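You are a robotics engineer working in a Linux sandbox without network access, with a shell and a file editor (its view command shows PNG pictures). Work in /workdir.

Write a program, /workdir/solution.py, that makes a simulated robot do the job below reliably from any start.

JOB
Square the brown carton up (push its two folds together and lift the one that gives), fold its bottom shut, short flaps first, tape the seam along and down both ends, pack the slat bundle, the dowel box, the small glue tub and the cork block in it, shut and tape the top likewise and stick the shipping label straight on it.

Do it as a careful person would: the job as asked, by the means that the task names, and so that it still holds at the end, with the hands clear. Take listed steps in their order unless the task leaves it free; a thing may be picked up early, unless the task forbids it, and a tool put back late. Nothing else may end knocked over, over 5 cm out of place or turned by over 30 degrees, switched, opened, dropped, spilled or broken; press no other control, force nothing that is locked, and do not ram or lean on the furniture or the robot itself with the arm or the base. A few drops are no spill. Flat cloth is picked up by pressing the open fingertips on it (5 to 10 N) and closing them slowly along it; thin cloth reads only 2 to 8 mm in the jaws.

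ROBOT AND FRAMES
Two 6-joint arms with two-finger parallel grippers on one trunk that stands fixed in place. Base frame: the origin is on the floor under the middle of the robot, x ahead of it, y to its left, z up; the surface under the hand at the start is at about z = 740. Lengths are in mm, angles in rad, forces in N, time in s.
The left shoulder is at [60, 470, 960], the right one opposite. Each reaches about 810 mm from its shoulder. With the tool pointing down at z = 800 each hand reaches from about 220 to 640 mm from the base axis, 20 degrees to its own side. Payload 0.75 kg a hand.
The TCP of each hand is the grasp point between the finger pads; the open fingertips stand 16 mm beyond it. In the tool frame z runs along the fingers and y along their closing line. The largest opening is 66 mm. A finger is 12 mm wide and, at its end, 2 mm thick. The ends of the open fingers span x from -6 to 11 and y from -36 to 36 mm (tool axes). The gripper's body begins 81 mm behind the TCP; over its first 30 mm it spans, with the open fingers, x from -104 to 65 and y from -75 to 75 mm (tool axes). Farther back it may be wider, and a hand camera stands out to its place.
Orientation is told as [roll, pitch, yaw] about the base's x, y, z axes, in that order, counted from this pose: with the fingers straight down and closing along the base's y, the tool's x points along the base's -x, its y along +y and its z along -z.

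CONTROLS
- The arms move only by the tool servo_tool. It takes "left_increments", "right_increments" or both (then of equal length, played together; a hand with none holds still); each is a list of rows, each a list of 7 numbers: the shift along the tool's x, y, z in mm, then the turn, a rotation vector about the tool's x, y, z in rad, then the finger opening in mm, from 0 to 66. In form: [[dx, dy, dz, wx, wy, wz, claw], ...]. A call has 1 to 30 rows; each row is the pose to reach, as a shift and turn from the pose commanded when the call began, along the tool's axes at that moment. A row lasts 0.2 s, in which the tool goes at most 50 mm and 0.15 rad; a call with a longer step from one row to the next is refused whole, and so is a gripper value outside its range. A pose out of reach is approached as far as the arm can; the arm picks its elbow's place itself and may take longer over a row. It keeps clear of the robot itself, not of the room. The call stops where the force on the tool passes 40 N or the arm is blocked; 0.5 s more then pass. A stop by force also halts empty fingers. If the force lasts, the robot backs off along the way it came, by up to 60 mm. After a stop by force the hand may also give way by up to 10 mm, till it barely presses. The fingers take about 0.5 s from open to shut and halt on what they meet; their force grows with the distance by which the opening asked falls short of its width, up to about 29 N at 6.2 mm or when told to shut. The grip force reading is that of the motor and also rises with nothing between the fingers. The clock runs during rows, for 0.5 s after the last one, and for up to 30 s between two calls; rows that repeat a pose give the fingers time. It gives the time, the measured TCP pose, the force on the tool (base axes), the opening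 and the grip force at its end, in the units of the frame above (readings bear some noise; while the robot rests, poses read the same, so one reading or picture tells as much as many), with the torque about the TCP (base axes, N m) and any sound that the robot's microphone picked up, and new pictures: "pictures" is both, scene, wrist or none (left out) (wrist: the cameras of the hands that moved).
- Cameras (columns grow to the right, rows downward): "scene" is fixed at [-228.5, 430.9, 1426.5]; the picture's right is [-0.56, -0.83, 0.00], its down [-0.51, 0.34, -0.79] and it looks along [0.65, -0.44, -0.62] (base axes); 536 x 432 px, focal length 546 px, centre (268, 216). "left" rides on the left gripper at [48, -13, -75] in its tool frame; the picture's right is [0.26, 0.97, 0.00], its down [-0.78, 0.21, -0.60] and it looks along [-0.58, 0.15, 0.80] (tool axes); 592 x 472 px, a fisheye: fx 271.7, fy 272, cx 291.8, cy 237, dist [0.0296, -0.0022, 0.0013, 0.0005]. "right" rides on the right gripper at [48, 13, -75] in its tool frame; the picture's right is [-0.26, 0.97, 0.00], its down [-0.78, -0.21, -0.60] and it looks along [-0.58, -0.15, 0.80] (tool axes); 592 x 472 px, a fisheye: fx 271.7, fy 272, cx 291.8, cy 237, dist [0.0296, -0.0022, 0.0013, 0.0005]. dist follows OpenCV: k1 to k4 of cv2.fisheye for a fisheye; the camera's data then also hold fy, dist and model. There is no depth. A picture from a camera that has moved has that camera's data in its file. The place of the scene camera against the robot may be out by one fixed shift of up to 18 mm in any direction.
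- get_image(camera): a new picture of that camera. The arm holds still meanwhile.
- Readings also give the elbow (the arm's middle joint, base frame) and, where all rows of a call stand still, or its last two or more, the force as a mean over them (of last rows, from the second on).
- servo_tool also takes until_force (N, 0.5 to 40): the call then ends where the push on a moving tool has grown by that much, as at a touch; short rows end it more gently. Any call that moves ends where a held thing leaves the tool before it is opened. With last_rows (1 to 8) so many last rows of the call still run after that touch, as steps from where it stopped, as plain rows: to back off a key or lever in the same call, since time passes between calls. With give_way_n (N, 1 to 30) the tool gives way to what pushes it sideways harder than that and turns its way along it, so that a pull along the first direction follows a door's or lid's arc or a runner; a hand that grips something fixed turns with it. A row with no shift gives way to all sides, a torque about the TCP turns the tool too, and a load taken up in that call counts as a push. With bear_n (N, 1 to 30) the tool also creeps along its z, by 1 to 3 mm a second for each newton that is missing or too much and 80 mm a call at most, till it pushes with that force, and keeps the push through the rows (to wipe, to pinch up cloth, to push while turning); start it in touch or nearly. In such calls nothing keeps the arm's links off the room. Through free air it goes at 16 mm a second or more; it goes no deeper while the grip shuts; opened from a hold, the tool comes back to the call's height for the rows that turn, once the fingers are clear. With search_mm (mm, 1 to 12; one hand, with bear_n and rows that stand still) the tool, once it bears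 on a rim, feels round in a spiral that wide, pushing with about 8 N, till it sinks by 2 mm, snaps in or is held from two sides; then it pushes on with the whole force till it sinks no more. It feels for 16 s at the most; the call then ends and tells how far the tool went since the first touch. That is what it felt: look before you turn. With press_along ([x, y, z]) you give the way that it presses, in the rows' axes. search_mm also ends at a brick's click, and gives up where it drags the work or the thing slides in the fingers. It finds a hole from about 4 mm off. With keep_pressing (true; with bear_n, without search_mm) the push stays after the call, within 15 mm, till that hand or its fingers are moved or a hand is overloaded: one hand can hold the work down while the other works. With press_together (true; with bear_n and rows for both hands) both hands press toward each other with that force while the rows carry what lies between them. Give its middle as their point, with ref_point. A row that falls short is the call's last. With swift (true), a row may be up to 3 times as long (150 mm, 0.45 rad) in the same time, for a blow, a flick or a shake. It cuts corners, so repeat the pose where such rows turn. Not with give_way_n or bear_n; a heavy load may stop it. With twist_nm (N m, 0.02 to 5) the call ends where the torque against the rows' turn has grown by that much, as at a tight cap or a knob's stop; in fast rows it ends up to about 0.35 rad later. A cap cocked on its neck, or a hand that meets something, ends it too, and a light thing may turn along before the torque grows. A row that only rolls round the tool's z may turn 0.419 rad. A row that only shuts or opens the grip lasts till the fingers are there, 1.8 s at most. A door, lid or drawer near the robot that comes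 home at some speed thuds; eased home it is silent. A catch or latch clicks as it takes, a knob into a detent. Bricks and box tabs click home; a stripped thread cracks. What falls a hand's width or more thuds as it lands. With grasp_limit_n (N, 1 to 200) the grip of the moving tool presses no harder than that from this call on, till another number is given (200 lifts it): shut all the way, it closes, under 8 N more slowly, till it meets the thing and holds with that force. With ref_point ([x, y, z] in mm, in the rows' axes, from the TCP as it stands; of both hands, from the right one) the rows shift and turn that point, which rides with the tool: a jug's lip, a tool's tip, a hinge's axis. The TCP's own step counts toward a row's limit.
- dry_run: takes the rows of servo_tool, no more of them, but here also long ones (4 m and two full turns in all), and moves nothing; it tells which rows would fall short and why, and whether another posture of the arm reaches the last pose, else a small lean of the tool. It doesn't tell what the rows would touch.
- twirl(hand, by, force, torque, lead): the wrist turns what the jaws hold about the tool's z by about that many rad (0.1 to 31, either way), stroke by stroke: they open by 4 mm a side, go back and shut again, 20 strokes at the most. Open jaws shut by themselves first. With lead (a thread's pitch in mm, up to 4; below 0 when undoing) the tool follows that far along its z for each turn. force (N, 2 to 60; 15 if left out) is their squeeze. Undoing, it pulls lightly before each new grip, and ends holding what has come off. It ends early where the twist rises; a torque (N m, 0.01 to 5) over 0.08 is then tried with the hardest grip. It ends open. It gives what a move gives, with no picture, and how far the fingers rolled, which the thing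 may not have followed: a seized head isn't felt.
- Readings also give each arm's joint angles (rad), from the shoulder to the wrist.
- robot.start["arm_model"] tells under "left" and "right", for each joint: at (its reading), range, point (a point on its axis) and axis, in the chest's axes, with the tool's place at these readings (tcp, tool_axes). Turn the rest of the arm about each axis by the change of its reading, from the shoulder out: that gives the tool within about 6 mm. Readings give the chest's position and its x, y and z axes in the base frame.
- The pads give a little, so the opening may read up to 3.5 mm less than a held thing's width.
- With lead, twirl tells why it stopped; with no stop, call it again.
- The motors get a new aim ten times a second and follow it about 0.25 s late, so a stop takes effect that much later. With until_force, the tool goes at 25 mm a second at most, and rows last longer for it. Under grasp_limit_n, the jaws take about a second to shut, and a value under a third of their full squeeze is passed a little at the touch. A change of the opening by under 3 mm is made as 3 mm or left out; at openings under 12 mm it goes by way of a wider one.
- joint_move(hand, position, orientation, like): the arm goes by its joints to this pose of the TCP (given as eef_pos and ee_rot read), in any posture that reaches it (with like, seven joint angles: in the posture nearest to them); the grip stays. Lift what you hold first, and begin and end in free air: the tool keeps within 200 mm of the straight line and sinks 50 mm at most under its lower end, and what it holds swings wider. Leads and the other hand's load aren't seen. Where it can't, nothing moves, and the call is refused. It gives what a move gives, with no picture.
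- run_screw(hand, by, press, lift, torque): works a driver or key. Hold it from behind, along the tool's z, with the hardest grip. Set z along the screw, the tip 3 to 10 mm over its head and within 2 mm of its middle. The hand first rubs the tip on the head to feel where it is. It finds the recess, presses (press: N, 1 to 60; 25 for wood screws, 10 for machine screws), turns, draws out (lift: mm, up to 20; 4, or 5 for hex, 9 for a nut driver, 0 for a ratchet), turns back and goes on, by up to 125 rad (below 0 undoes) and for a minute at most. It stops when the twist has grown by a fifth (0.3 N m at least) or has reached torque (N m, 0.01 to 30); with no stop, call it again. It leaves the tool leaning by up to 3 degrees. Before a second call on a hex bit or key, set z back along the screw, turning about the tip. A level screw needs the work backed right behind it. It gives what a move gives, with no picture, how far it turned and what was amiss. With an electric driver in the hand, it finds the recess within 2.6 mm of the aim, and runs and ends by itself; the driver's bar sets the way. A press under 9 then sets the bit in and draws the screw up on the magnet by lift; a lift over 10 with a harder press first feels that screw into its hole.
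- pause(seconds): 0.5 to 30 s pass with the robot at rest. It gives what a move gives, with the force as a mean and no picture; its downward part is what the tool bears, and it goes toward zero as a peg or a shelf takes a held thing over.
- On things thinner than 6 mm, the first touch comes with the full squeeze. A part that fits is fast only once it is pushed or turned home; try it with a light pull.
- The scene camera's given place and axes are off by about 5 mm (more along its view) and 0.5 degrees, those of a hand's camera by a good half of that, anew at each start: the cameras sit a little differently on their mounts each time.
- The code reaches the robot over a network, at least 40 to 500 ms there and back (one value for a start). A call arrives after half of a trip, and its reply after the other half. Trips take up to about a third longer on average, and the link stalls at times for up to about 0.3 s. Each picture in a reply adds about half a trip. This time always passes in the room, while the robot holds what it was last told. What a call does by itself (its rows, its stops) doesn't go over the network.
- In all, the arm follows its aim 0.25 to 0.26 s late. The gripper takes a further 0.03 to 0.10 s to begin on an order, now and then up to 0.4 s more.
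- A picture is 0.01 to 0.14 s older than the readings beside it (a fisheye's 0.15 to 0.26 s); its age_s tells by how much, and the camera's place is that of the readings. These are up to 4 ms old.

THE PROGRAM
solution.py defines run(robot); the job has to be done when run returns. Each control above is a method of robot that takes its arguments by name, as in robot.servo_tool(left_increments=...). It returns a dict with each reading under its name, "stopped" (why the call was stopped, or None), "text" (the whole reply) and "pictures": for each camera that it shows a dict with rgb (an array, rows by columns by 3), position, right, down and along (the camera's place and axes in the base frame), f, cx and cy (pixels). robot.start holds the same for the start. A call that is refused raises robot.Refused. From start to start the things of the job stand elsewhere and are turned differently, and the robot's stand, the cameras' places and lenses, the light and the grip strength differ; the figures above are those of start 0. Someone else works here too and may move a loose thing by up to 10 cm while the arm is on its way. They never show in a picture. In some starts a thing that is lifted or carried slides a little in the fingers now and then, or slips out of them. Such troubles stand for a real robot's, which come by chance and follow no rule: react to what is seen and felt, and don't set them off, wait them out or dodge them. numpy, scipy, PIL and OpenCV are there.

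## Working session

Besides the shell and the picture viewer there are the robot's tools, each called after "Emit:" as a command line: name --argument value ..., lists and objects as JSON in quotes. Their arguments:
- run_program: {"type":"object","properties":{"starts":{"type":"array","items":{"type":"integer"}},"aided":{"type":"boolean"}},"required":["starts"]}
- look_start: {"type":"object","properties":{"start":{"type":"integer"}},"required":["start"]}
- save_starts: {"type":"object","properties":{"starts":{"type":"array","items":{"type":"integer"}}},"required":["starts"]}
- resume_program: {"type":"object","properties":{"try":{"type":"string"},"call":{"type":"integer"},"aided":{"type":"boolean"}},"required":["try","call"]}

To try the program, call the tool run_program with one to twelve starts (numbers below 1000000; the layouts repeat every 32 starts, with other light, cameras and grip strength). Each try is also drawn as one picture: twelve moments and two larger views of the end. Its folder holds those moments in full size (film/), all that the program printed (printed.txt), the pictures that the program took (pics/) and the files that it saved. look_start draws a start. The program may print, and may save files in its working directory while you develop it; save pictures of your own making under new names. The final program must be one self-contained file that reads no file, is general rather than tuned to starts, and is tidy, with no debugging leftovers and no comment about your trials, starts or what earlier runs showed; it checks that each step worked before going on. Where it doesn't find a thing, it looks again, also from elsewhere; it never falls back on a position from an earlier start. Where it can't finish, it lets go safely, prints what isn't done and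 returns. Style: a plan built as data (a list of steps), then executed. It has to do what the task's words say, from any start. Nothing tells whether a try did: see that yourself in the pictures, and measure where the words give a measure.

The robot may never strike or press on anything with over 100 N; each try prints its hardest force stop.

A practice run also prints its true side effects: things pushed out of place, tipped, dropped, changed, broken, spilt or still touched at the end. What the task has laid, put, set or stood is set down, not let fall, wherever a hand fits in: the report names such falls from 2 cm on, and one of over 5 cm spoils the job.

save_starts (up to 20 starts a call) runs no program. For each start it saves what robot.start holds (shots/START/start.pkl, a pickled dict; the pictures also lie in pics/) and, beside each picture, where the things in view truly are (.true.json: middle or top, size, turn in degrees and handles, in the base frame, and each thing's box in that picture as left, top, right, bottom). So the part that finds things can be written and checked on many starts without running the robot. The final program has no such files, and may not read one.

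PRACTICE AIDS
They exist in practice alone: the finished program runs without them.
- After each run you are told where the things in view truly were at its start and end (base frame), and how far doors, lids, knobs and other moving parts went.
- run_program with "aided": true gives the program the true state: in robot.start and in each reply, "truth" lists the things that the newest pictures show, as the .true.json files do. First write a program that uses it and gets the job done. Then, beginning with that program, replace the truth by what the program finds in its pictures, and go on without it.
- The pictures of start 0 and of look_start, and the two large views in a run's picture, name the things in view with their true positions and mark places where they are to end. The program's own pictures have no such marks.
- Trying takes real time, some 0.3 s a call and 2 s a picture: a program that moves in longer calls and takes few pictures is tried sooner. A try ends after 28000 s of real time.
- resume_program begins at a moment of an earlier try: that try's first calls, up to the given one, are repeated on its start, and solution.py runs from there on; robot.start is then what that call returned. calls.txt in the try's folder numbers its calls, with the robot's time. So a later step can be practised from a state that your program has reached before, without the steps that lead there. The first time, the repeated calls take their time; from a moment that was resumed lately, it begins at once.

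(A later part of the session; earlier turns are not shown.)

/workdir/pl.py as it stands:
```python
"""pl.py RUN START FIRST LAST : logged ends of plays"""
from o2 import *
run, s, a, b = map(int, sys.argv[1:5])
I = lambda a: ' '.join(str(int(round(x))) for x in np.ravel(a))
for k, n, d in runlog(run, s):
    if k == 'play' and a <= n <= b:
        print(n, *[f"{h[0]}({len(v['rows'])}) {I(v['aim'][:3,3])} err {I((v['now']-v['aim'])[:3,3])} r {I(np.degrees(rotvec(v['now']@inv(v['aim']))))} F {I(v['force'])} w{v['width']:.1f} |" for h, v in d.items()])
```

Emit:
run_program --starts '[224,225,226,227,228,229,230,231,232,233,234,235]' --aided true

```text
start 224: the program ran to its end; ended at 1501 s after 706 calls; force stops 0; side effects: none; picture: runs/108_start224/film.png
truly, at the start (base frame, mm): brown carton middle [425.0, 41.0, 742.0], turned -72.0 degrees; slat bundle middle [485.0, 257.0, 755.0], turned 96.0 degrees; brown carton inside top [388.0, 29.0, 818.0], turned -72.0 degrees; dowel box middle [342.0, 241.0, 757.0], turned 29.0 degrees; small glue tub middle [594.0, 127.0, 757.0], turned -51.0 degrees; cork block middle [408.0, 394.0, 754.0], turned -35.0 degrees; shipping label middle [438.0, -535.0, 815.0], turned -85.0 degrees; brown carton back bottom flap middle [392.0, -127.0, 751.0], turned to 0.0 degrees (shut 90.0, open 0.0); brown carton left wall middle [414.0, 75.0, 748.0], turned to 2.0 degrees (shut 90.0, open 0.0); brown carton back wall middle [472.0, -101.0, 751.0], turned to 178.0 degrees (shut 90.0, open 0.0); brown carton front bottom flap middle [346.0, 15.0, 742.0], turned to 0.0 degrees (shut 90.0, open 0.0); brown carton left top flap middle [490.0, 99.0, 748.0], turned to 0.0 degrees (shut 90.0, open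 0.0); brown carton left bottom flap middle [339.0, 50.0, 748.0], turned to 0.0 degrees (shut 90.0, open 0.0); brown carton front top flap middle [505.0, 67.0, 742.0], turned to 0.0 degrees (shut 90.0, open 0.0); brown carton back top flap middle [552.0, -75.0, 751.0], turned to 0.0 degrees (shut 90.0, open 0.0); red tape gun middle [488.0, -379.0, 769.0], turned 2.0 degrees
truly, at the end (base frame, mm): brown carton middle [353.0, -124.0, 787.0], turned 145.0 degrees; shipping label middle [374.0, -88.0, 835.0], turned 55.0 degrees; label feeder middle [464.0, -533.0, 777.0], turned -85.0 degrees; red tape gun middle [497.0, -359.0, 769.0], turned -1.0 degrees; brown carton front top flap middle [375.0, -93.0, 833.0], turned to 90.1 degrees (shut 90.0, open 0.0); brown carton left top flap middle [454.0, -103.0, 829.0], turned to 89.8 degrees (shut 90.0, open 0.0); brown carton left wall middle [486.0, -123.0, 787.0], turned to 87.4 degrees (shut 90.0, open 0.0); brown carton back top flap middle [414.0, -26.0, 833.0], turned to 90.1 degrees (shut 90.0, open 0.0)
truly, parts that move: brown carton back bottom flap turns from 90 (shut) to 0 (open) degrees: 0 at the start, -6.9 to 90.3 on the way, 90 at the end; brown carton left wall turns from 90 (shut) to 0 (open) degrees: 2 at the start, 2 to 135 on the way, 87.4 at the end; brown carton back wall turns from 90 (shut) to 0 (open) degrees: 178 at the start, 45 to 178 on the way, 92.6 at the end; brown carton front bottom flap turns from 90 (shut) to 0 (open) degrees: 0 at the start, -1.5 to 90.3 on the way, 90 at the end; brown carton left top flap turns from 90 (shut) to 0 (open) degrees: 0 at the start, 0 to 97.9 on the way, 89.8 at the end; brown carton left bottom flap turns from 90 (shut) to 0 (open) degrees: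 0 at the start, 0 to 95.1 on the way, 89.7 at the end; brown carton front top flap turns from 90 (shut) to 0 (open) degrees: 0 at the start, -0.1 to 90.3 on the way, 90.1 at the end; brown carton back top flap turns from 90 (shut) to 0 (open) degrees: 0 at the start, -2.9 to 90.3 on the way, 90.1 at the end

start 225: the program ran to its end; ended at 1671 s after 896 calls; force stops 0; side effects: none; picture: runs/108_start225/film.png
truly, at the start (base frame, mm): brown carton middle [426.0, 124.0, 742.0], turned -58.0 degrees; slat bundle middle [515.0, 337.0, 755.0], turned -40.0 degrees; brown carton inside top [392.0, 103.0, 818.0], turned -58.0 degrees; dowel box middle [382.0, 453.0, 757.0], turned 111.0 degrees; small glue tub middle [750.0, 412.0, 757.0], turned 111.0 degrees; cork block middle [675.0, 230.0, 754.0], turned 29.0 degrees; shipping label middle [642.0, -399.0, 815.0], turned -91.0 degrees; brown carton back bottom flap middle [435.0, -48.0, 751.0], turned to 0.0 degrees (shut 90.0, open 0.0); brown carton front bottom flap middle [355.0, 79.0, 742.0], turned to 0.0 degrees (shut 90.0, open 0.0); brown carton left bottom flap middle [339.0, 111.0, 748.0], turned to 0.0 degrees (shut 90.0, open 0.0); brown carton back wall middle [506.0, -3.0, 751.0], turned to 178.0 degrees (shut 90.0, open 0.0); brown carton left wall middle [407.0, 154.0, 748.0], turned to 2.0 degrees (shut 90.0, open 0.0); red tape gun middle [483.0, -215.0, 769.0], turned 15.0 degrees; brown carton left top flap middle [475.0, 196.0, 748.0], turned to 0.0 degrees (shut 90.0, open 0.0); brown carton back top flap middle [577.0, 42.0, 751.0], turned to 0.0 degrees (shut 90.0, open 0.0); brown carton front top flap middle [497.0, 169.0, 742.0], turned to 0.0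 degrees (shut 90.0, open 0.0)
truly, at the end (base frame, mm): brown carton middle [439.0, -27.0, 787.0], turned 147.0 degrees; brown carton inside top [481.0, 37.0, 748.0], turned 147.0 degrees; shipping label middle [465.0, 12.0, 835.0], turned 51.0 degrees; red tape gun middle [487.0, -216.0, 769.0], turned 11.0 degrees; label feeder middle [669.0, -399.0, 777.0], turned -91.0 degrees; brown carton right top flap middle [418.0, 81.0, 829.0], turned to 89.8 degrees (shut 90.0, open 0.0); brown carton right wall middle [385.0, 101.0, 787.0], turned to 87.4 degrees (shut 90.0, open 0.0); brown carton back top flap middle [497.0, 73.0, 833.0], turned to 90.1 degrees (shut 90.0, open 0.0); brown carton back wall middle [518.0, 105.0, 787.0], turned to 92.6 degrees (shut 90.0, open 0.0)
truly, parts that move: brown carton back bottom flap turns from 90 (shut) to 0 (open) degrees: 0 at the start, -5.2 to 90.3 on the way, 90 at the end; brown carton front bottom flap turns from 90 (shut) to 0 (open) degrees: 0 at the start, -1.5 to 90.3 on the way, 90 at the end; brown carton left bottom flap turns from 90 (shut) to 0 (open) degrees: 0 at the start, 0 to 98.3 on the way, 89.7 at the end; brown carton back wall turns from 90 (shut) to 0 (open) degrees: 178 at the start, 45 to 178 on the way, 92.6 at the end; brown carton left wall turns from 90 (shut) to 0 (open) degrees: 2 at the start, 2 to 135 on the way, 87.4 at the end; brown carton left top flap turns from 90 (shut) to 0 (open) degrees: 0 at the start, 0 to 98.3 on the way, 89.8 at the end; brown carton back top flap turns from 90 (shut) to 0 (open) degrees: 0 at the start, -3.3 to 90.3 on the way, 90.1 at the end; brown carton front top flap turns from 90 (shut) to 0 (open) degrees: 0 at the start, -0.6 to 90.3 on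 the way, 90.1 at the end

start 226: the program ran to its end; ended at 1562 s after 830 calls; force stops 0; side effects: none; picture: runs/108_start226/film.png
truly, at the start (base frame, mm): brown carton middle [406.0, 92.0, 742.0], turned -104.0 degrees; slat bundle middle [395.0, 321.0, 755.0], turned -42.0 degrees; brown carton inside top [367.0, 101.0, 818.0], turned -104.0 degrees; dowel box middle [339.0, 501.0, 757.0], turned 130.0 degrees; small glue tub middle [599.0, 429.0, 757.0], turned 166.0 degrees; cork block middle [546.0, 237.0, 754.0], turned 172.0 degrees; shipping label middle [396.0, -437.0, 815.0], turned -116.0 degrees; brown carton back wall middle [370.0, -54.0, 751.0], turned to 178.0 degrees (shut 90.0, open 0.0); brown carton back bottom flap middle [289.0, -34.0, 751.0], turned to 0.0 degrees (shut 90.0, open 0.0); brown carton front bottom flap middle [324.0, 112.0, 742.0], turned to 0.0 degrees (shut 90.0, open 0.0); brown carton back top flap middle [452.0, -74.0, 751.0], turned to 0.0 degrees (shut 90.0, open 0.0); brown carton left wall middle [414.0, 126.0, 748.0], turned to 2.0 degrees (shut 90.0, open 0.0); brown carton left bottom flap middle [336.0, 145.0, 748.0], turned to 0.0 degrees (shut 90.0, open 0.0); brown carton front top flap middle [487.0, 72.0, 742.0], turned to 0.0 degrees (shut 90.0, open 0.0); brown carton left top flap middle [492.0, 107.0, 748.0], turned to 0.0 degrees (shut 90.0, open 0.0); red tape gun middle [518.0, -211.0, 769.0], turned 19.0 degrees
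truly, at the end (base frame, mm): brown carton middle [430.0, -25.0, 787.0], turned 146.0 degrees; shipping label middle [451.0, 15.0, 835.0], turned -124.0 degrees; label feeder middle [419.0, -448.0, 777.0], turned -116.0 degrees; red tape gun middle [524.0, -218.0, 769.0], turned 10.0 degrees; brown carton right top flap middle [410.0, 83.0, 829.0], turned to 89.8 degrees (shut 90.0, open 0.0); brown carton right wall middle [377.0, 103.0, 787.0], turned to 87.5 degrees (shut 90.0, open 0.0); brown carton back top flap middle [489.0, 75.0, 833.0], turned to 90.1 degrees (shut 90.0, open 0.0); brown carton back wall middle [510.0, 106.0, 787.0], turned to 92.5 degrees (shut 90.0, open 0.0)
truly, parts that move: brown carton back wall turns from 90 (shut) to 0 (open) degrees: 178 at the start, 45 to 178 on the way, 92.5 at the end; brown carton back bottom flap turns from 90 (shut) to 0 (open) degrees: 0 at the start, -4.6 to 90.3 on the way, 90 at the end; brown carton front bottom flap turns from 90 (shut) to 0 (open) degrees: 0 at the start, -1.5 to 90.3 on the way, 90 at the end; brown carton back top flap turns from 90 (shut) to 0 (open) degrees: 0 at the start, -4.5 to 90.3 on the way, 90.1 at the end; brown carton left wall turns from 90 (shut) to 0 (open) degrees: 2 at the start, 2 to 135 on the way, 87.5 at the end; brown carton left bottom flap turns from 90 (shut) to 0 (open) degrees: 0 at the start, 0 to 93.1 on the way, 89.7 at the end; brown carton front top flap turns from 90 (shut) to 0 (open) degrees: 0 at the start, 0 to 90.3 on the way, 90.1 at the end; brown carton left top flap turns from 90 (shut) to 0 (open) degrees: 0 at the start, 0 to 97.3 on the way, 89.8 at the end

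start 227: the program ran to its end; ended at 1606 s after 837 calls; force stops 0; side effects: none; picture: runs/108_start227/film.png
truly, at the start (base frame, mm): brown carton middle [429.0, 84.0, 742.0], turned -116.0 degrees; slat bundle middle [366.0, 324.0, 755.0], turned -133.0 degrees; brown carton inside top [393.0, 101.0, 818.0], turned -116.0 degrees; dowel box middle [344.0, 459.0, 757.0], turned -177.0 degrees; small glue tub middle [578.0, 335.0, 757.0], turned 95.0 degrees; cork block middle [446.0, 533.0, 754.0], turned 179.0 degrees; shipping label middle [393.0, -426.0, 815.0], turned -65.0 degrees; brown carton back wall middle [363.0, -51.0, 751.0], turned to 178.0 degrees (shut 90.0, open 0.0); brown carton back bottom flap middle [288.0, -15.0, 751.0], turned to 0.0 degrees (shut 90.0, open 0.0); brown carton front bottom flap middle [353.0, 120.0, 742.0], turned to 0.0 degrees (shut 90.0, open 0.0); brown carton back top flap middle [439.0, -88.0, 751.0], turned to 0.0 degrees (shut 90.0, open 0.0); brown carton left wall middle [444.0, 115.0, 748.0], turned to 2.0 degrees (shut 90.0, open 0.0); brown carton left bottom flap middle [372.0, 150.0, 748.0], turned to 0.0 degrees (shut 90.0, open 0.0); brown carton front top flap middle [504.0, 47.0, 742.0], turned to 0.0 degrees (shut 90.0, open 0.0); brown carton left top flap middle [516.0, 81.0, 748.0], turned to 0.0 degrees (shut 90.0, open 0.0); red tape gun middle [460.0, -231.0, 769.0], turned -1.0 degrees
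truly, at the end (base frame, mm): brown carton middle [427.0, -21.0, 787.0], turned 147.0 degrees; brown carton inside top [468.0, 44.0, 748.0], turned 147.0 degrees; shipping label middle [446.0, 17.0, 835.0], turned 57.0 degrees; label feeder middle [416.0, -415.0, 777.0], turned -65.0 degrees; red tape gun middle [459.0, -232.0, 769.0], turned 0.0 degrees; brown carton right top flap middle [405.0, 87.0, 829.0], turned to 89.8 degrees (shut 90.0, open 0.0); brown carton right wall middle [372.0, 106.0, 787.0], turned to 87.4 degrees (shut 90.0, open 0.0); brown carton back top flap middle [484.0, 80.0, 833.0], turned to 90.1 degrees (shut 90.0, open 0.0); brown carton back wall middle [505.0, 112.0, 787.0], turned to 92.6 degrees (shut 90.0, open 0.0)
truly, parts that move: brown carton back wall turns from 90 (shut) to 0 (open) degrees: 178 at the start, 45 to 178 on the way, 92.6 at the end; brown carton back bottom flap turns from 90 (shut) to 0 (open) degrees: 0 at the start, -7.8 to 90.3 on the way, 90 at the end; brown carton front bottom flap turns from 90 (shut) to 0 (open) degrees: 0 at the start, -1.5 to 90.3 on the way, 90 at the end; brown carton back top flap turns from 90 (shut) to 0 (open) degrees: 0 at the start, -3.8 to 90.3 on the way, 90.1 at the end; brown carton left wall turns from 90 (shut) to 0 (open) degrees: 2 at the start, 2 to 135 on the way, 87.4 at the end; brown carton left bottom flap turns from 90 (shut) to 0 (open) degrees: 0 at the start, 0 to 97.2 on the way, 89.7 at the end; brown carton front top flap turns from 90 (shut) to 0 (open) degrees: 0 at the start, -0.7 to 90.3 on the way, 90.1 at the end; brown carton left top flap turns from 90 (shut) to 0 (open) degrees: 0 at the start, 0 to 97.7 on the way, 89.8 at the end

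start 228: the program ran to its end; ended at 1687 s after 858 calls; force stops 0; side effects: none; picture: runs/108_start228/film.png
truly, at the start (base frame, mm): brown carton middle [415.0, 90.0, 742.0], turned -94.0 degrees; slat bundle middle [486.0, 263.0, 755.0], turned -8.0 degrees; brown carton inside top [375.0, 93.0, 818.0], turned -94.0 degrees; dowel box middle [466.0, 383.0, 757.0], turned -78.0 degrees; small glue tub middle [589.0, 445.0, 757.0], turned 171.0 degrees; cork block middle [710.0, 354.0, 754.0], turned -101.0 degrees; shipping label middle [478.0, -455.0, 815.0], turned -86.0 degrees; brown carton back bottom flap middle [321.0, -54.0, 751.0], turned to 0.0 degrees (shut 90.0, open 0.0); brown carton back wall middle [404.0, -60.0, 751.0], turned to 178.0 degrees (shut 90.0, open 0.0); brown carton right bottom flap middle [322.0, -89.0, 744.0], turned to -0.0 degrees (shut 90.0, open 0.0); brown carton back top flap middle [488.0, -66.0, 751.0], turned to 0.0 degrees (shut 90.0, open 0.0); brown carton front bottom flap middle [331.0, 96.0, 742.0], turned to 0.0 degrees (shut 90.0, open 0.0); brown carton left bottom flap middle [338.0, 131.0, 748.0], turned to 0.0 degrees (shut 90.0, open 0.0); brown carton left wall middle [417.0, 125.0, 748.0], turned to 2.0 degrees (shut 90.0, open 0.0); brown carton front top flap middle [499.0, 84.0, 742.0], turned to 0.0 degrees (shut 90.0, open 0.0); brown carton left top flap middle [497.0, 119.0, 748.0], turned to 0.0 degrees (shut 90.0, open 0.0)
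truly, at the end (base frame, mm): brown carton middle [357.0, -122.0, 787.0], turned 147.0 degrees; shipping label middle [382.0, -85.0, 835.0], turned -123.0 degrees; label feeder middle [504.0, -453.0, 777.0], turned -86.0 degrees; red tape gun middle [488.0, -298.0, 769.0], turned 5.0 degrees; brown carton front top flap middle [378.0, -90.0, 833.0], turned to 89.9 degrees (shut 90.0, open 0.0); brown carton left top flap middle [460.0, -97.0, 829.0], turned to 89.7 degrees (shut 90.0, open 0.0); brown carton left wall middle [492.0, -117.0, 787.0], turned to 89.1 degrees (shut 90.0, open 0.0); brown carton back top flap middle [419.0, -24.0, 833.0], turned to 89.9 degrees (shut 90.0, open 0.0); brown carton right top flap middle [337.0, -16.0, 829.0], turned to 89.7 degrees (shut 90.0, open 0.0)
truly, parts that move: brown carton back bottom flap turns from 90 (shut) to 0 (open) degrees: 0 at the start, -7.1 to 90.3 on the way, 90 at the end; brown carton back wall turns from 90 (shut) to 0 (open) degrees: 178 at the start, 45 to 178 on the way, 90.9 at the end; brown carton right bottom flap turns from 90 (shut) to 0 (open) degrees: -0 at the start, -0 to 100.1 on the way, 89.7 at the end; brown carton back top flap turns from 90 (shut) to 0 (open) degrees: 0 at the start, -3.5 to 90.3 on the way, 89.9 at the end; brown carton front bottom flap turns from 90 (shut) to 0 (open) degrees: 0 at the start, -1.5 to 90.3 on the way, 90 at the end; brown carton left bottom flap turns from 90 (shut) to 0 (open) degrees: 0 at the start, 0 to 94.5 on the way, 89.7 at the end; brown carton left wall turns from 90 (shut) to 0 (open) degrees: 2 at the start, 2 to 135 on the way, 89.1 at the end; brown carton front top flap turns from 90 (shut) to 0 (open) degrees: 0 at the start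, -0.6 to 90.3 on the way, 89.9 at the end

start 229: the program ran to its end; ended at 1810 s after 803 calls; force stops 0; side effects: none; picture: runs/108_start229/film.png
truly, at the start (base frame, mm): brown carton middle [445.0, 234.0, 742.0], turned -76.0 degrees; slat bundle middle [466.0, 394.0, 755.0], turned 177.0 degrees; brown carton inside top [407.0, 224.0, 818.0], turned -76.0 degrees; dowel box middle [420.0, 503.0, 757.0], turned -86.0 degrees; small glue tub middle [696.0, 239.0, 757.0], turned 92.0 degrees; cork block middle [682.0, 426.0, 754.0], turned 79.0 degrees; shipping label middle [610.0, -351.0, 815.0], turned -93.0 degrees; brown carton back bottom flap middle [399.0, 68.0, 751.0], turned to 0.0 degrees (shut 90.0, open 0.0); brown carton back wall middle [481.0, 88.0, 751.0], turned to 178.0 degrees (shut 90.0, open 0.0); brown carton left wall middle [437.0, 268.0, 748.0], turned to 2.0 degrees (shut 90.0, open 0.0); brown carton left bottom flap middle [359.0, 249.0, 748.0], turned to 0.0 degrees (shut 90.0, open 0.0); brown carton left top flap middle [514.0, 287.0, 748.0], turned to 0.0 degrees (shut 90.0, open 0.0); brown carton front bottom flap middle [364.0, 214.0, 742.0], turned to 0.0 degrees (shut 90.0, open 0.0); brown carton back top flap middle [562.0, 108.0, 751.0], turned to 0.0 degrees (shut 90.0, open 0.0); brown carton front top flap middle [527.0, 254.0, 742.0], turned to 0.0 degrees (shut 90.0, open 0.0); red tape gun middle [609.0, -200.0, 769.0], turned 4.0 degrees
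truly, at the end (base frame, mm): brown carton middle [439.0, -27.0, 787.0], turned 147.0 degrees; brown carton inside top [481.0, 37.0, 748.0], turned 147.0 degrees; shipping label middle [460.0, 13.0, 835.0], turned 56.0 degrees; label feeder middle [636.0, -352.0, 777.0], turned -93.0 degrees; brown carton right top flap middle [418.0, 81.0, 829.0], turned to 89.7 degrees (shut 90.0, open 0.0); brown carton right wall middle [385.0, 100.0, 787.0], turned to 87.4 degrees (shut 90.0, open 0.0); brown carton back top flap middle [497.0, 73.0, 833.0], turned to 90.0 degrees (shut 90.0, open 0.0); brown carton back wall middle [518.0, 105.0, 787.0], turned to 92.6 degrees (shut 90.0, open 0.0); red tape gun middle [609.0, -198.0, 769.0], turned 6.0 degrees
truly, parts that move: brown carton back bottom flap turns from 90 (shut) to 0 (open) degrees: 0 at the start, -5.1 to 90.3 on the way, 90 at the end; brown carton back wall turns from 90 (shut) to 0 (open) degrees: 178 at the start, 45 to 178 on the way, 92.6 at the end; brown carton left wall turns from 90 (shut) to 0 (open) degrees: 2 at the start, 2 to 135 on the way, 87.4 at the end; brown carton left bottom flap turns from 90 (shut) to 0 (open) degrees: 0 at the start, 0 to 95.4 on the way, 89.7 at the end; brown carton left top flap turns from 90 (shut) to 0 (open) degrees: 0 at the start, 0 to 97.9 on the way, 89.7 at the end; brown carton front bottom flap turns from 90 (shut) to 0 (open) degrees: 0 at the start, -1.5 to 90.3 on the way, 90 at the end; brown carton back top flap turns from 90 (shut) to 0 (open) degrees: 0 at the start, -3.1 to 90.3 on the way, 90 at the end; brown carton front top flap turns from 90 (shut) to 0 (open) degrees: 0 at the start, -0.6 to 90.3 on the way, 90 at the end

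start 230: the program ran to its end; ended at 1610 s after 850 calls; force stops 0; side effects: none; picture: runs/108_start230/film.png
truly, at the start (base frame, mm): slat bundle middle [372.0, 364.0, 755.0], turned -10.0 degrees; brown carton inside top [393.0, 163.0, 818.0], turned -96.0 degrees; dowel box middle [328.0, 547.0, 757.0], turned -101.0 degrees; small glue tub middle [505.0, 551.0, 757.0], turned 64.0 degrees; cork block middle [518.0, 361.0, 754.0], turned 89.0 degrees; shipping label middle [482.0, -364.0, 815.0], turned -117.0 degrees; brown carton back bottom flap middle [335.0, 18.0, 751.0], turned to 0.0 degrees (shut 90.0, open 0.0); brown carton back wall middle [418.0, 10.0, 751.0], turned to 178.0 degrees (shut 90.0, open 0.0); brown carton front bottom flap middle [349.0, 167.0, 742.0], turned to 0.0 degrees (shut 90.0, open 0.0); brown carton left bottom flap middle [356.0, 202.0, 748.0], turned to 0.0 degrees (shut 90.0, open 0.0); brown carton back top flap middle [501.0, 2.0, 751.0], turned to 0.0 degrees (shut 90.0, open 0.0); brown carton left wall middle [436.0, 194.0, 748.0], turned to 2.0 degrees (shut 90.0, open 0.0); brown carton front top flap middle [516.0, 151.0, 742.0], turned to 0.0 degrees (shut 90.0, open 0.0); red tape gun middle [457.0, -187.0, 769.0], turned 8.0 degrees; brown carton left top flap middle [515.0, 186.0, 748.0], turned to 0.0 degrees (shut 90.0, open 0.0)
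truly, at the end (base frame, mm): brown carton middle [427.0, -16.0, 787.0], turned 147.0 degrees; brown carton inside top [469.0, 48.0, 748.0], turned 147.0 degrees; shipping label middle [450.0, 23.0, 835.0], turned -123.0 degrees; label feeder middle [505.0, -376.0, 777.0], turned -117.0 degrees; red tape gun middle [460.0, -184.0, 769.0], turned 9.0 degrees; brown carton right top flap middle [405.0, 92.0, 829.0], turned to 89.8 degrees (shut 90.0, open 0.0); brown carton right wall middle [372.0, 111.0, 787.0], turned to 87.5 degrees (shut 90.0, open 0.0); brown carton back top flap middle [484.0, 84.0, 833.0], turned to 90.1 degrees (shut 90.0, open 0.0); brown carton back wall middle [505.0, 116.0, 787.0], turned to 92.5 degrees (shut 90.0, open 0.0)
truly, parts that move: brown carton back bottom flap turns from 90 (shut) to 0 (open) degrees: 0 at the start, -5.7 to 90.3 on the way, 90 at the end; brown carton back wall turns from 90 (shut) to 0 (open) degrees: 178 at the start, 45 to 178 on the way, 92.5 at the end; brown carton front bottom flap turns from 90 (shut) to 0 (open) degrees: 0 at the start, -1.5 to 90.3 on the way, 90 at the end; brown carton left bottom flap turns from 90 (shut) to 0 (open) degrees: 0 at the start, 0 to 96.3 on the way, 89.7 at the end; brown carton back top flap turns from 90 (shut) to 0 (open) degrees: 0 at the start, -4 to 90.3 on the way, 90.1 at the end; brown carton left wall turns from 90 (shut) to 0 (open) degrees: 2 at the start, 2 to 135 on the way, 87.5 at the end; brown carton front top flap turns from 90 (shut) to 0 (open) degrees: 0 at the start, -0.4 to 90.3 on the way, 90.1 at the end; brown carton left top flap turns from 90 (shut) to 0 (open) degrees: 0 at the start, 0 to 97.2 on the way, 89.8 at the end

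start 231: the program ran to its end; ended at 1451 s after 794 calls; force stops 0; side effects: none; picture: runs/108_start231/film.png
truly, at the start (base frame, mm): brown carton middle [483.0, 125.0, 742.0], turned -90.0 degrees; slat bundle middle [392.0, 342.0, 755.0], turned 162.0 degrees; brown carton inside top [443.0, 125.0, 818.0], turned -90.0 degrees; dowel box middle [538.0, 524.0, 757.0], turned -123.0 degrees; small glue tub middle [534.0, 377.0, 757.0], turned -156.0 degrees; cork block middle [679.0, 153.0, 754.0], turned -161.0 degrees; shipping label middle [543.0, -395.0, 815.0], turned -90.0 degrees; brown carton back bottom flap middle [399.0, -25.0, 751.0], turned to 0.0 degrees (shut 90.0, open 0.0); brown carton right bottom flap middle [403.0, -60.0, 744.0], turned to -0.0 degrees (shut 90.0, open 0.0); brown carton back wall middle [483.0, -25.0, 751.0], turned to 178.0 degrees (shut 90.0, open 0.0); brown carton right wall middle [483.0, -60.0, 744.0], turned to 2.0 degrees (shut 90.0, open 0.0); brown carton front bottom flap middle [399.0, 125.0, 742.0], turned to 0.0 degrees (shut 90.0, open 0.0); brown carton left bottom flap middle [403.0, 160.0, 748.0], turned to 0.0 degrees (shut 90.0, open 0.0); brown carton left wall middle [483.0, 160.0, 748.0], turned to 2.0 degrees (shut 90.0, open 0.0); brown carton left top flap middle [563.0, 160.0, 748.0], turned to 0.0 degrees (shut 90.0, open 0.0); brown carton back top flap middle [567.0, -25.0, 751.0], turned to 0.0 degrees (shut 90.0, open 0.0)
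truly, at the end (base frame, mm): brown carton middle [362.0, -132.0, 787.0], turned 144.0 degrees; shipping label middle [386.0, -96.0, 835.0], turned -127.0 degrees; label feeder middle [569.0, -396.0, 777.0], turned -91.0 degrees; red tape gun middle [514.0, -243.0, 769.0], turned 7.0 degrees; brown carton front top flap middle [384.0, -101.0, 833.0], turned to 90.1 degrees (shut 90.0, open 0.0); brown carton left top flap middle [463.0, -112.0, 829.0], turned to 89.8 degrees (shut 90.0, open 0.0); brown carton left wall middle [495.0, -133.0, 787.0], turned to 87.4 degrees (shut 90.0, open 0.0); brown carton back top flap middle [424.0, -35.0, 833.0], turned to 90.1 degrees (shut 90.0, open 0.0); brown carton right top flap middle [345.0, -24.0, 829.0], turned to 89.8 degrees (shut 90.0, open 0.0)
truly, parts that move: brown carton back bottom flap turns from 90 (shut) to 0 (open) degrees: 0 at the start, -6.4 to 90.3 on the way, 90 at the end; brown carton right bottom flap turns from 90 (shut) to 0 (open) degrees: -0 at the start, -0 to 96 on the way, 89.7 at the end; brown carton back wall turns from 90 (shut) to 0 (open) degrees: 178 at the start, 45 to 178 on the way, 92.6 at the end; brown carton right wall turns from 90 (shut) to 0 (open) degrees: 2 at the start, 2 to 88.3 on the way, 87.4 at the end; brown carton front bottom flap turns from 90 (shut) to 0 (open) degrees: 0 at the start, -1.5 to 90.3 on the way, 90 at the end; brown carton left bottom flap turns from 90 (shut) to 0 (open) degrees: 0 at the start, 0 to 94.3 on the way, 89.7 at the end; brown carton left wall turns from 90 (shut) to 0 (open) degrees: 2 at the start, 2 to 135 on the way, 87.4 at the end; brown carton left top flap turns from 90 (shut) to 0 (open) degrees: 0 at the start, 0 to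 99.3 on the way, 89.8 at the end

start 232: the program ran to its end; ended at 1489 s after 674 calls; force stops 0; side effects: none; picture: runs/108_start232/film.png
truly, at the start (base frame, mm): slat bundle middle [480.0, 361.0, 755.0], turned 142.0 degrees; brown carton inside top [464.0, 53.0, 818.0], turned -113.0 degrees; dowel box middle [372.0, 489.0, 757.0], turned 159.0 degrees; small glue tub middle [350.0, 337.0, 757.0], turned 3.0 degrees; cork block middle [605.0, 232.0, 754.0], turned -62.0 degrees; shipping label middle [552.0, -498.0, 815.0], turned -68.0 degrees; brown carton back bottom flap middle [365.0, -68.0, 751.0], turned to 0.0 degrees (shut 90.0, open 0.0); brown carton right bottom flap middle [355.0, -102.0, 744.0], turned to -0.0 degrees (shut 90.0, open 0.0); brown carton back wall middle [442.0, -100.0, 751.0], turned to 178.0 degrees (shut 90.0, open 0.0); brown carton right wall middle [429.0, -133.0, 744.0], turned to 2.0 degrees (shut 90.0, open 0.0); brown carton front bottom flap middle [423.0, 70.0, 742.0], turned to 0.0 degrees (shut 90.0, open 0.0); brown carton left bottom flap middle [440.0, 101.0, 748.0], turned to 0.0 degrees (shut 90.0, open 0.0); brown carton back top flap middle [520.0, -133.0, 751.0], turned to 0.0 degrees (shut 90.0, open 0.0); brown carton right top flap middle [503.0, -164.0, 744.0], turned to -0.0 degrees (shut 90.0, open 0.0); brown carton left wall middle [514.0, 70.0, 748.0], turned to 2.0 degrees (shut 90.0, open 0.0); brown carton front top flap middle [578.0, 6.0, 742.0], turned to 0.0 degrees (shut 90.0, open 0.0)
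truly, at the end (base frame, mm): brown carton middle [369.0, -129.0, 787.0], turned 147.0 degrees; shipping label middle [386.0, -94.0, 835.0], turned 57.0 degrees; red tape gun middle [517.0, -306.0, 769.0], turned 3.0 degrees; label feeder middle [576.0, -488.0, 777.0], turned -68.0 degrees; brown carton front top flap middle [390.0, -97.0, 833.0], turned to 90.1 degrees (shut 90.0, open 0.0); brown carton left top flap middle [469.0, -105.0, 829.0], turned to 89.8 degrees (shut 90.0, open 0.0); brown carton left wall middle [502.0, -124.0, 787.0], turned to 87.5 degrees (shut 90.0, open 0.0); brown carton back top flap middle [426.0, -29.0, 833.0], turned to 90.1 degrees (shut 90.0, open 0.0); brown carton right top flap middle [347.0, -22.0, 829.0], turned to 89.8 degrees (shut 90.0, open 0.0)
truly, parts that move: brown carton back bottom flap turns from 90 (shut) to 0 (open) degrees: 0 at the start, -6.4 to 90.3 on the way, 90 at the end; brown carton right bottom flap turns from 90 (shut) to 0 (open) degrees: -0 at the start, -0 to 98.3 on the way, 89.7 at the end; brown carton back wall turns from 90 (shut) to 0 (open) degrees: 178 at the start, 45 to 178 on the way, 92.5 at the end; brown carton right wall turns from 90 (shut) to 0 (open) degrees: 2 at the start, 2 to 88.6 on the way, 87.5 at the end; brown carton front bottom flap turns from 90 (shut) to 0 (open) degrees: 0 at the start, -1.5 to 90.3 on the way, 90 at the end; brown carton left bottom flap turns from 90 (shut) to 0 (open) degrees: 0 at the start, 0 to 96.7 on the way, 89.7 at the end; brown carton back top flap turns from 90 (shut) to 0 (open) degrees: 0 at the start, -3.8 to 90.3 on the way, 90.1 at the end; brown carton right top flap turns from 90 (shut) to 0 (open) degrees: -0 at the start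, -0 to 102.3 on the way, 89.8 at the end

start 233: the program ran to its end; ended at 1602 s after 805 calls; force stops 0; side effects: none; picture: runs/108_start233/film.png
truly, at the start (base frame, mm): slat bundle middle [433.0, 175.0, 755.0], turned -1.0 degrees; brown carton inside top [476.0, -35.0, 818.0], turned -92.0 degrees; dowel box middle [434.0, 341.0, 757.0], turned 102.0 degrees; small glue tub middle [639.0, 296.0, 757.0], turned 82.0 degrees; cork block middle [571.0, 197.0, 754.0], turned 129.0 degrees; shipping label middle [534.0, -564.0, 815.0], turned -117.0 degrees; brown carton back bottom flap middle [426.0, -183.0, 751.0], turned to 0.0 degrees (shut 90.0, open 0.0); brown carton front bottom flap middle [432.0, -34.0, 742.0], turned to 0.0 degrees (shut 90.0, open 0.0); brown carton left bottom flap middle [437.0, 1.0, 748.0], turned to 0.0 degrees (shut 90.0, open 0.0); brown carton back wall middle [510.0, -187.0, 751.0], turned to 178.0 degrees (shut 90.0, open 0.0); brown carton left wall middle [517.0, -2.0, 748.0], turned to 2.0 degrees (shut 90.0, open 0.0); brown carton back top flap middle [594.0, -190.0, 751.0], turned to 0.0 degrees (shut 90.0, open 0.0); brown carton front top flap middle [600.0, -40.0, 742.0], turned to 0.0 degrees (shut 90.0, open 0.0); brown carton left top flap middle [597.0, -5.0, 748.0], turned to 0.0 degrees (shut 90.0, open 0.0); red tape gun middle [509.0, -398.0, 769.0], turned -3.0 degrees
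truly, at the end (base frame, mm): brown carton middle [365.0, -131.0, 787.0], turned 145.0 degrees; shipping label middle [386.0, -92.0, 835.0], turned -124.0 degrees; red tape gun middle [513.0, -406.0, 769.0], turned -11.0 degrees; label feeder middle [557.0, -575.0, 777.0], turned -117.0 degrees; brown carton front top flap middle [387.0, -100.0, 833.0], turned to 90.1 degrees (shut 90.0, open 0.0); brown carton left top flap middle [466.0, -110.0, 829.0], turned to 89.8 degrees (shut 90.0, open 0.0); brown carton left wall middle [498.0, -131.0, 787.0], turned to 87.8 degrees (shut 90.0, open 0.0); brown carton back top flap middle [427.0, -34.0, 833.0], turned to 90.1 degrees (shut 90.0, open 0.0); brown carton right top flap middle [347.0, -23.0, 829.0], turned to 89.8 degrees (shut 90.0, open 0.0)
truly, parts that move: brown carton back bottom flap turns from 90 (shut) to 0 (open) degrees: 0 at the start, -5.5 to 90.3 on the way, 90 at the end; brown carton front bottom flap turns from 90 (shut) to 0 (open) degrees: 0 at the start, -1.5 to 90.3 on the way, 90 at the end; brown carton left bottom flap turns from 90 (shut) to 0 (open) degrees: 0 at the start, 0 to 93.5 on the way, 89.7 at the end; brown carton back wall turns from 90 (shut) to 0 (open) degrees: 178 at the start, 45 to 178 on the way, 92.2 at the end; brown carton left wall turns from 90 (shut) to 0 (open) degrees: 2 at the start, 2 to 135 on the way, 87.8 at the end; brown carton back top flap turns from 90 (shut) to 0 (open) degrees: 0 at the start, -3.4 to 90.3 on the way, 90.1 at the end; brown carton front top flap turns from 90 (shut) to 0 (open) degrees: 0 at the start, -0.6 to 90.3 on the way, 90.1 at the end; brown carton left top flap turns from 90 (shut) to 0 (open) degrees: 0 at the start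, 0 to 97.5 on the way, 89.8 at the end

start 234: the program ran to its end; ended at 657 s after 227 calls; force stops 0; side effects: none; picture: runs/108_start234/film.png
truly, at the start (base frame, mm): brown carton middle [330.0, 74.0, 742.0], turned -95.0 degrees; slat bundle middle [370.0, 307.0, 755.0], turned 158.0 degrees; brown carton inside top [290.0, 78.0, 818.0], turned -95.0 degrees; dowel box middle [331.0, 418.0, 757.0], turned -168.0 degrees; small glue tub middle [510.0, 393.0, 757.0], turned -55.0 degrees; cork block middle [574.0, 178.0, 754.0], turned 155.0 degrees; shipping label middle [503.0, -483.0, 815.0], turned -92.0 degrees; brown carton back wall middle [317.0, -75.0, 751.0], turned to 178.0 degrees (shut 90.0, open 0.0); brown carton back top flap middle [400.0, -82.0, 751.0], turned to 0.0 degrees (shut 90.0, open 0.0); brown carton right wall middle [314.0, -110.0, 744.0], turned to 2.0 degrees (shut 90.0, open 0.0); brown carton right top flap middle [394.0, -117.0, 744.0], turned to -0.0 degrees (shut 90.0, open 0.0); brown carton back bottom flap middle [233.0, -68.0, 751.0], turned to 0.0 degrees (shut 90.0, open 0.0); brown carton front top flap middle [413.0, 67.0, 742.0], turned to 0.0 degrees (shut 90.0, open 0.0); brown carton right bottom flap middle [234.0, -103.0, 744.0], turned to -0.0 degrees (shut 90.0, open 0.0); brown carton left wall middle [333.0, 109.0, 748.0], turned to 2.0 degrees (shut 90.0, open 0.0); brown carton left top flap middle [412.0, 103.0, 748.0], turned to 0.0 degrees (shut 90.0, open 0.0)
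truly, at the end (base frame, mm): brown carton middle [412.0, -150.0, 861.0], turned -25.0 degrees; slat bundle middle [370.0, 307.0, 755.0], turned 158.0 degrees; brown carton inside top [444.0, -80.0, 901.0], turned -25.0 degrees; dowel box middle [331.0, 418.0, 757.0], turned -168.0 degrees; shipping label middle [503.0, -483.0, 815.0], turned -92.0 degrees; brown carton left bottom flap middle [351.0, -36.0, 941.0], turned to -0.8 degrees (shut 90.0, open 0.0); brown carton front bottom flap middle [412.0, -150.0, 945.0], turned to -0.0 degrees (shut 90.0, open 0.0); brown carton back bottom flap middle [493.0, -18.0, 945.0], turned to -1.4 degrees (shut 90.0, open 0.0); brown carton left wall middle [351.0, -37.0, 861.0], turned to 83.2 degrees (shut 90.0, open 0.0); brown carton right bottom flap middle [553.0, -133.0, 941.0], turned to -0.4 degrees (shut 90.0, open 0.0); brown carton back wall middle [493.0, -19.0, 861.0], turned to 96.8 degrees (shut 90.0, open 0.0); brown carton left top flap middle [351.0, -37.0, 782.0], turned to 0.0 degrees (shut 90.0, open 0.0); brown carton right wall middle [553.0, -132.0, 861.0], turned to 83.2 degrees (shut 90.0, open 0.0); brown carton front top flap middle [412.0, -149.0, 778.0], turned to 1.2 degrees (shut 90.0, open 0.0)
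truly, parts that move: brown carton back wall turns from 90 (shut) to 0 (open) degrees: 178 at the start, 45 to 178 on the way, 96.8 at the end; brown carton back top flap turns from 90 (shut) to 0 (open) degrees: 0 at the start, 0 to 0.4 on the way, 0.4 at the end; brown carton right wall turns from 90 (shut) to 0 (open) degrees: 2 at the start, 2 to 135 on the way, 83.2 at the end; brown carton right top flap turns from 90 (shut) to 0 (open) degrees: -0 at the start, -0 to -0 on the way, 0 at the end; brown carton back bottom flap turns from 90 (shut) to 0 (open) degrees: 0 at the start, -6.1 to 0 on the way, -1.4 at the end; brown carton front top flap turns from 90 (shut) to 0 (open) degrees: 0 at the start, 0 to 1.3 on the way, 1.2 at the end; brown carton right bottom flap turns from 90 (shut) to 0 (open) degrees: -0 at the start, -0.4 to -0 on the way, -0.4 at the end; brown carton left wall turns from 90 (shut) to 0 (open) degrees: 2 at the start, 2 to 135 on the way, 83.2 at the end

start 235: the program ran to its end; ended at 1554 s after 817 calls; force stops 0; side effects: none; picture: runs/108_start235/film.png
truly, at the start (base frame, mm): brown carton middle [483.0, 25.0, 742.0], turned -90.0 degrees; slat bundle middle [356.0, 212.0, 755.0], turned 102.0 degrees; brown carton inside top [443.0, 25.0, 818.0], turned -90.0 degrees; dowel box middle [557.0, 235.0, 757.0], turned -69.0 degrees; small glue tub middle [613.0, 369.0, 757.0], turned -81.0 degrees; cork block middle [678.0, 191.0, 754.0], turned 74.0 degrees; shipping label middle [543.0, -495.0, 815.0], turned -90.0 degrees; brown carton back bottom flap middle [399.0, -125.0, 751.0], turned to 0.0 degrees (shut 90.0, open 0.0); brown carton back wall middle [483.0, -125.0, 751.0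], turned to 178.0 degrees (shut 90.0, open 0.0); brown carton front bottom flap middle [399.0, 25.0, 742.0], turned to 0.0 degrees (shut 90.0, open 0.0); brown carton left bottom flap middle [403.0, 60.0, 748.0], turned to 0.0 degrees (shut 90.0, open 0.0); brown carton back top flap middle [567.0, -125.0, 751.0], turned to 0.0 degrees (shut 90.0, open 0.0); brown carton left wall middle [483.0, 60.0, 748.0], turned to 2.0 degrees (shut 90.0, open 0.0); red tape gun middle [512.0, -341.0, 769.0], turned 10.0 degrees; brown carton front top flap middle [567.0, 25.0, 742.0], turned to 0.0 degrees (shut 90.0, open 0.0); brown carton left top flap middle [563.0, 60.0, 748.0], turned to 0.0 degrees (shut 90.0, open 0.0)
truly, at the end (base frame, mm): brown carton middle [363.0, -138.0, 787.0], turned 145.0 degrees; shipping label middle [387.0, -104.0, 835.0], turned 55.0 degrees; red tape gun middle [518.0, -351.0, 769.0], turned -2.0 degrees; label feeder middle [569.0, -495.0, 777.0], turned -90.0 degrees; brown carton front top flap middle [385.0, -107.0, 833.0], turned to 90.1 degrees (shut 90.0, open 0.0); brown carton left top flap middle [464.0, -116.0, 829.0], turned to 89.8 degrees (shut 90.0, open 0.0); brown carton left wall middle [496.0, -137.0, 787.0], turned to 87.5 degrees (shut 90.0, open 0.0); brown carton back top flap middle [424.0, -40.0, 833.0], turned to 90.1 degrees (shut 90.0, open 0.0); brown carton right top flap middle [345.0, -30.0, 829.0], turned to 89.8 degrees (shut 90.0, open 0.0)
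truly, parts that move: brown carton back bottom flap turns from 90 (shut) to 0 (open) degrees: 0 at the start, -6.7 to 90.3 on the way, 90 at the end; brown carton back wall turns from 90 (shut) to 0 (open) degrees: 178 at the start, 45 to 178 on the way, 92.5 at the end; brown carton front bottom flap turns from 90 (shut) to 0 (open) degrees: 0 at the start, -1.5 to 90.3 on the way, 90 at the end; brown carton left bottom flap turns from 90 (shut) to 0 (open) degrees: 0 at the start, 0 to 95.8 on the way, 89.7 at the end; brown carton back top flap turns from 90 (shut) to 0 (open) degrees: 0 at the start, -2.5 to 90.3 on the way, 90.1 at the end; brown carton left wall turns from 90 (shut) to 0 (open) degrees: 2 at the start, 2 to 135 on the way, 87.5 at the end; brown carton front top flap turns from 90 (shut) to 0 (open) degrees: 0 at the start, 0 to 90.3 on the way, 90.1 at the end; brown carton left top flap turns from 90 (shut) to 0 (open) degrees: 0 at the start, 0 to 98.4 on the way, 89.8 at the end
```

```bash
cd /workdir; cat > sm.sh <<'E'
#!/bin/bash
# sm.sh RUN: one line per start
for d in /workdir/runs/$1_start*; do echo "${d##*start}: $(grep -hE "Trying|  relay|  clasp -|pinch [1-9]|  ! .*(stopped|refus)|DONE|CRASH|P label" $d/out.txt | sed 's/^ *//; s/Trying to //; s/P label True/lab/; s/ tilt.*//; s/stopped in row [0-9]* //' | cut -c1-90 | tr '\n' ';' | cut -c1-600)"; done
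E
chmod +x sm.sh; ./sm.sh 108; sed -n '/CK 1.1/,$p' runs/108_start234/out.txt | cut -c1-140 | head -60
```

```text
224: ! 507 (left hand): the held thing left the tool;lab 2 -36 46 yaw 90;relay 500 -391 -7 500 -356 0 5;ALL DONE 205;
225: ! 190 (left hand): the held thing left the tool;! 612 (left hand): the held thing left the tool;pinch 7 3.3;pinch 14 0.0;pinch 7 1.8;lab 5 -31 47 yaw 84;ALL DONE 232;
226: lab 2 -33 47 yaw -90;relay 483 -289 -15 483 -289 -15 6;ALL DONE 191;
227: ! 61 (right hand): the held thing left the tool;! 208 (left hand): the held thing left the tool;! 376 (left hand): the held thing left the tool;! 600 (left hand): the held thing left the tool;lab 2 -36 47 yaw 90;ALL DONE 179;
228: lab 3 -34 47 yaw -90;relay 486 -300 4 486 -265 0 5;ALL DONE 181;
229: lab 0 -34 46 yaw 89;relay 654 -131 39 689 -131 15 4;ALL DONE 181;
230: ! 576 (left hand): the held thing left the tool;lab 2 -32 47 yaw -89;relay 688 -241 0 688 -241 0 6;ALL DONE 194;
231: lab 4 -34 48 yaw -91;relay 539 -295 7 539 -260 0 5;ALL DONE 163;
232: lab 0 -38 45 yaw 90;ALL DONE 159;
233: ! 574 (left hand): the held thing left the tool;lab 0 -34 46 yaw -89;ALL DONE 268;
234: shut and tape the bottom: the hands cannot get there.;shut and tape the bottom: the carton is not where it should be.;shut and tape the bottom: the carton is not where it should be.;shut and tape the bottom: the carton is not where it should be.;NOT DONE shut and tape the bottom;
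235: lab 5 -36 48 yaw 90;ALL DONE 192;
CK 1.1 make_room call 72 t=175
  pick 18.2 l0 r0
  C#80 110 0.45 315 -1 746 y-95 c2 [0 0 0 0] e2.1
  touch -1.1 -1.0
  contact 1.2 19.3
  C#92 202 0.50 352 9 747 y-84 c2 [0 0 0 0] e2.4
CK 1.2 swivel call 92 t=220
  slide 170
  pick 16.6 l0 r0
  C#98 156 0.46 352 10 746 y-84 c2 [0 1 0 0] e2.1
  touch -0.9 -0.3
  contact 0.8 19.8
  C#111 164 0.51 351 23 760 y-85 c12 [0 1 -1 0] e2.3
  R 95 2 -2 4; 0 0 1; 361 -73 822 y-85 c94 [0 0 0 0]
  C#122 299 0.59 360 -96 819 y-84 c84 [0 0 -1 -1] e2.4
CK 1.3 square_up call 122 t=304
  L#125 slat 82 0.59 364 307 757 y-21 e -2 1 2 y1
  L#125 dowel 31 0.62 324 417 760 y-172 e -3 -1 3 y-4
  L#125 tub 18 0.63 505 397 757 y-164 e -1 6 0 y0
  L#125 cork 19 0.57 567 177 754 y-25 e -2 1 0 y-0
CK 1.4 keep_room call 125 t=304
  pick 5.4 l8
  C#134 314 0.66 360 -96 820 y-84 c85 [1 0 -2 -1] e2.6
  C#140 267 0.71 391 -57 900 y-33 c84 [1 0 -1 -1] e1.5
  C#147 366 0.70 392 -65 863 y-33 c84 [-1 0 0 -1] e1.9
CK 1.5 stand_up call 147 t=367
  pick 5.8 l0 r1
  C#155 264 0.53 392 -64 864 y-33 c84 [-2 0 0 -2] e2.3
  C#161 -26 0.42 368 -220 863 y-25 c88 [-2 86 -24 84] TRUE 445 -85 861 y-26 c83 [-1 0 0 -1] 0 0 1 0 a1
CK 2.3 fold_short_flaps call 161 t=411
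  pick -inf
left [-99, -99]
    [None, None, 17, 19, 19, 20, 20, None, None, None, None, None, None, 12, None, None]
Trying to shut and tape the bottom: the hands cannot get there.
  pick 19.9 l2
  pick 20.0 r0
  C#182 592 0.23 524 -62 859 y-66 c96 [13 85 52 85] TRUE 446 -86 861 y-26 c83 [-1 0 0 -1] 0 0 1 0 a40
Trying to shut and tape the bottom: the carton is not where it should be.
  pick 19.9 l2
  pick 20.0 r0
  C#201 599 0.21 540 -8 867 y-28 c112 [51 88 52 88] TRUE 446 -86 861 y-26 c83 [-1 0 0 -1] 0 0 1 0 a2
Trying to shut and tape the bottom: the carton is not where it should be.
  pick 19.9 l2
  pick 20.0 r0
  C#220 624 0.22 517 -67 855 y-62 c91 [14 87 15 87] TRUE 446 -86 861 y-26 c83 [-1 0 0 -1] 0 0 1 0 a37
Trying to shut and tape the bottom: the carton is not where it should be.
NOT DONE shut and tape the bottom
```

```bash
cd /workdir; ./py pl.py 108 234 155 161 | cut -c1-200; ./py pv.py 108 234 '153-161' 3 0.8 2>&1 | tail -2; cat pv.py | head -30; for s in 225 227; do grep -B4 -A3 "  ! .*left the tool" runs/108_start$s/out.txt | cut -c1-100; done | head -70
```

```text
156 l(23) 355 -32 926 err -1 2 -6 r 1 0 0 F -1 2 2 w28.2 | r(23) 437 -86 926 err 0 1 -8 r -1 0 0 F 4 3 3 w27.6 |
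158 l(13) 322 -17 1004 err 0 -1 0 r 0 0 0 F 1 0 -2 w27.9 |
3
"""pv.py RUN START CALLS [cols scale]: tiles the program's own pictures (a-b ranges, optional :camera)"""
import sys, glob, cv2, numpy as np, os
run, s = int(sys.argv[1]), sys.argv[2]; d = f'/workdir/runs/{run:03d}_start{s}/pics'
fs = sorted(glob.glob(d + '/*.png')); sel = []
for spec in sys.argv[3].split(','):
    r, _, cam = spec.partition(':'); a, _, b = r.partition('-'); a = int(a); b = int(b or a)
    sel += [f for f in fs if a <= int(os.path.basename(f).split('_')[0]) <= b and os.path.basename(f).split('_')[1].startswith(cam)]
cols = int(sys.argv[4]) if len(sys.argv) > 4 else 4; sc = float(sys.argv[5]) if len(sys.argv) > 5 else .5
W, H = int(592 * sc), int(472 * sc); M = np.zeros((H * ((len(sel) + cols - 1) // cols), W * cols, 3), np.uint8)
for k, f in enumerate(sel):
    im = cv2.resize(cv2.imread(f), None, fx=sc, fy=sc, interpolation=cv2.INTER_AREA)[:H, :W]
    cv2.putText(im, os.path.basename(f)[:-4], (3, 14), 0, .5, (0, 255, 255), 1); M[k // cols * H:k // cols * H + im.shape[0], k % cols * W:k % cols * W + im.shape[1]] = im
if os.path.exists('/workdir/v/a.png'): os.remove('/workdir/v/a.png')
cv2.imwrite('/workdir/v/a.png', M); print(len(sel))
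  C#174 276 0.63 406 -69 863 y-35 c88 [-1 98 0 59] e1.6
  C#180 201 0.65 404 -69 862 y-34 c88 [33 93 -2 94] e0.3
  pick 19.5 r1
  C#189 203 0.68 404 -69 862 y-34 c88 [33 92 -2 94] e1.0
  ! 190 stopped in row 11 (left hand): the held thing left the tool
  C#197 189 0.70 406 -68 862 y-32 c87 [34 90 88 90] e0.7
CK 2.5 fold_front_flap call 198 t=464
  pick 14.1 l0
--
  C#596 205 0.68 404 -67 788 y-37 c92 [0 99 17 73] e0.5
  C#602 189 0.71 404 -66 788 y-37 c93 [32 88 16 92] e0.5
  pick 19.5 r1
  C#611 172 0.71 403 -66 788 y-37 c93 [32 88 16 91] e0.5
  ! 612 stopped in row 14 (left hand): the held thing left the tool
  C#619 144 0.72 404 -65 788 y-36 c92 [33 90 88 90] e0.5
CK 8.5 fold_front_flap call 620 t=1188
  pick 20.0 l0
  pick 7.4 r0
  L#53 gun 65 0.73 462 -229 768 y0 e 0 0 -1 y1
  L#57 gun 64 0.73 463 -229 767 y0 e 1 -1 -2 y1
  grip gun 21.7 33.1 [ 0.8 -0.6  0.2]
  ! 61 stopped in row 8 (right hand): the held thing left the tool
  L#66 gun 49 0.66 448 -243 769 y0 e 0 0 0 y0
  pick 20.0 r0
  L#72 gun 60 0.71 449 -243 768 y0 e 1 0 -1 y0
--
  C#192 259 0.64 391 -65 863 y-34 c87 [-1 104 -1 59] e2.0
  C#198 122 0.58 391 -66 862 y-34 c88 [33 84 -4 93] e0.8
  pick 19.5 r1
  C#207 156 0.64 390 -66 862 y-34 c88 [32 84 -3 93] e1.2
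  ! 208 stopped in row 11 (left hand): the held thing left the tool
  C#215 134 0.66 390 -68 862 y-34 c88 [32 90 88 90] e1.0
CK 2.5 fold_front_flap call 216 t=466
  pick 12.6 l0
--
  pick 10.0 l0
  L#366 slat 65 0.64 367 326 756 y-133 e 0 0 1 y-0
  L#371 slat 38 0.52 367 326 755 y-133 e 0 -1 0 y-0
  grip slat 45.5 22.6 [-0.3  0.1  0.4]
  ! 376 stopped in row 7 (left hand): the held thing left the tool
  L#381 slat 65 0.64 366 324 756 y-132 e 0 0 1 y-0
  pick 20.0 l0
  L#385 slat 86 0.64 365 325 757 y-133 e -2 1 2 y-1
--
  C#583 206 0.66 390 -58 788 y-37 c93 [1 98 17 73] e0.8
  C#589 166 0.68 391 -56 788 y-38 c93 [32 87 17 93] e0.8
  pick 19.5 r1
  C#599 159 0.70 390 -56 788 y-38 c93 [31 87 17 92] e1.7
  ! 600 stopped in row 10 (left hand): the held thing left the tool
  C#607 113 0.66 390 -56 787 y-38 c93 [32 90 89 90] e1.3
CK 8.5 fold_front_flap call 608 t=1154
  pick 20.0 l0
```

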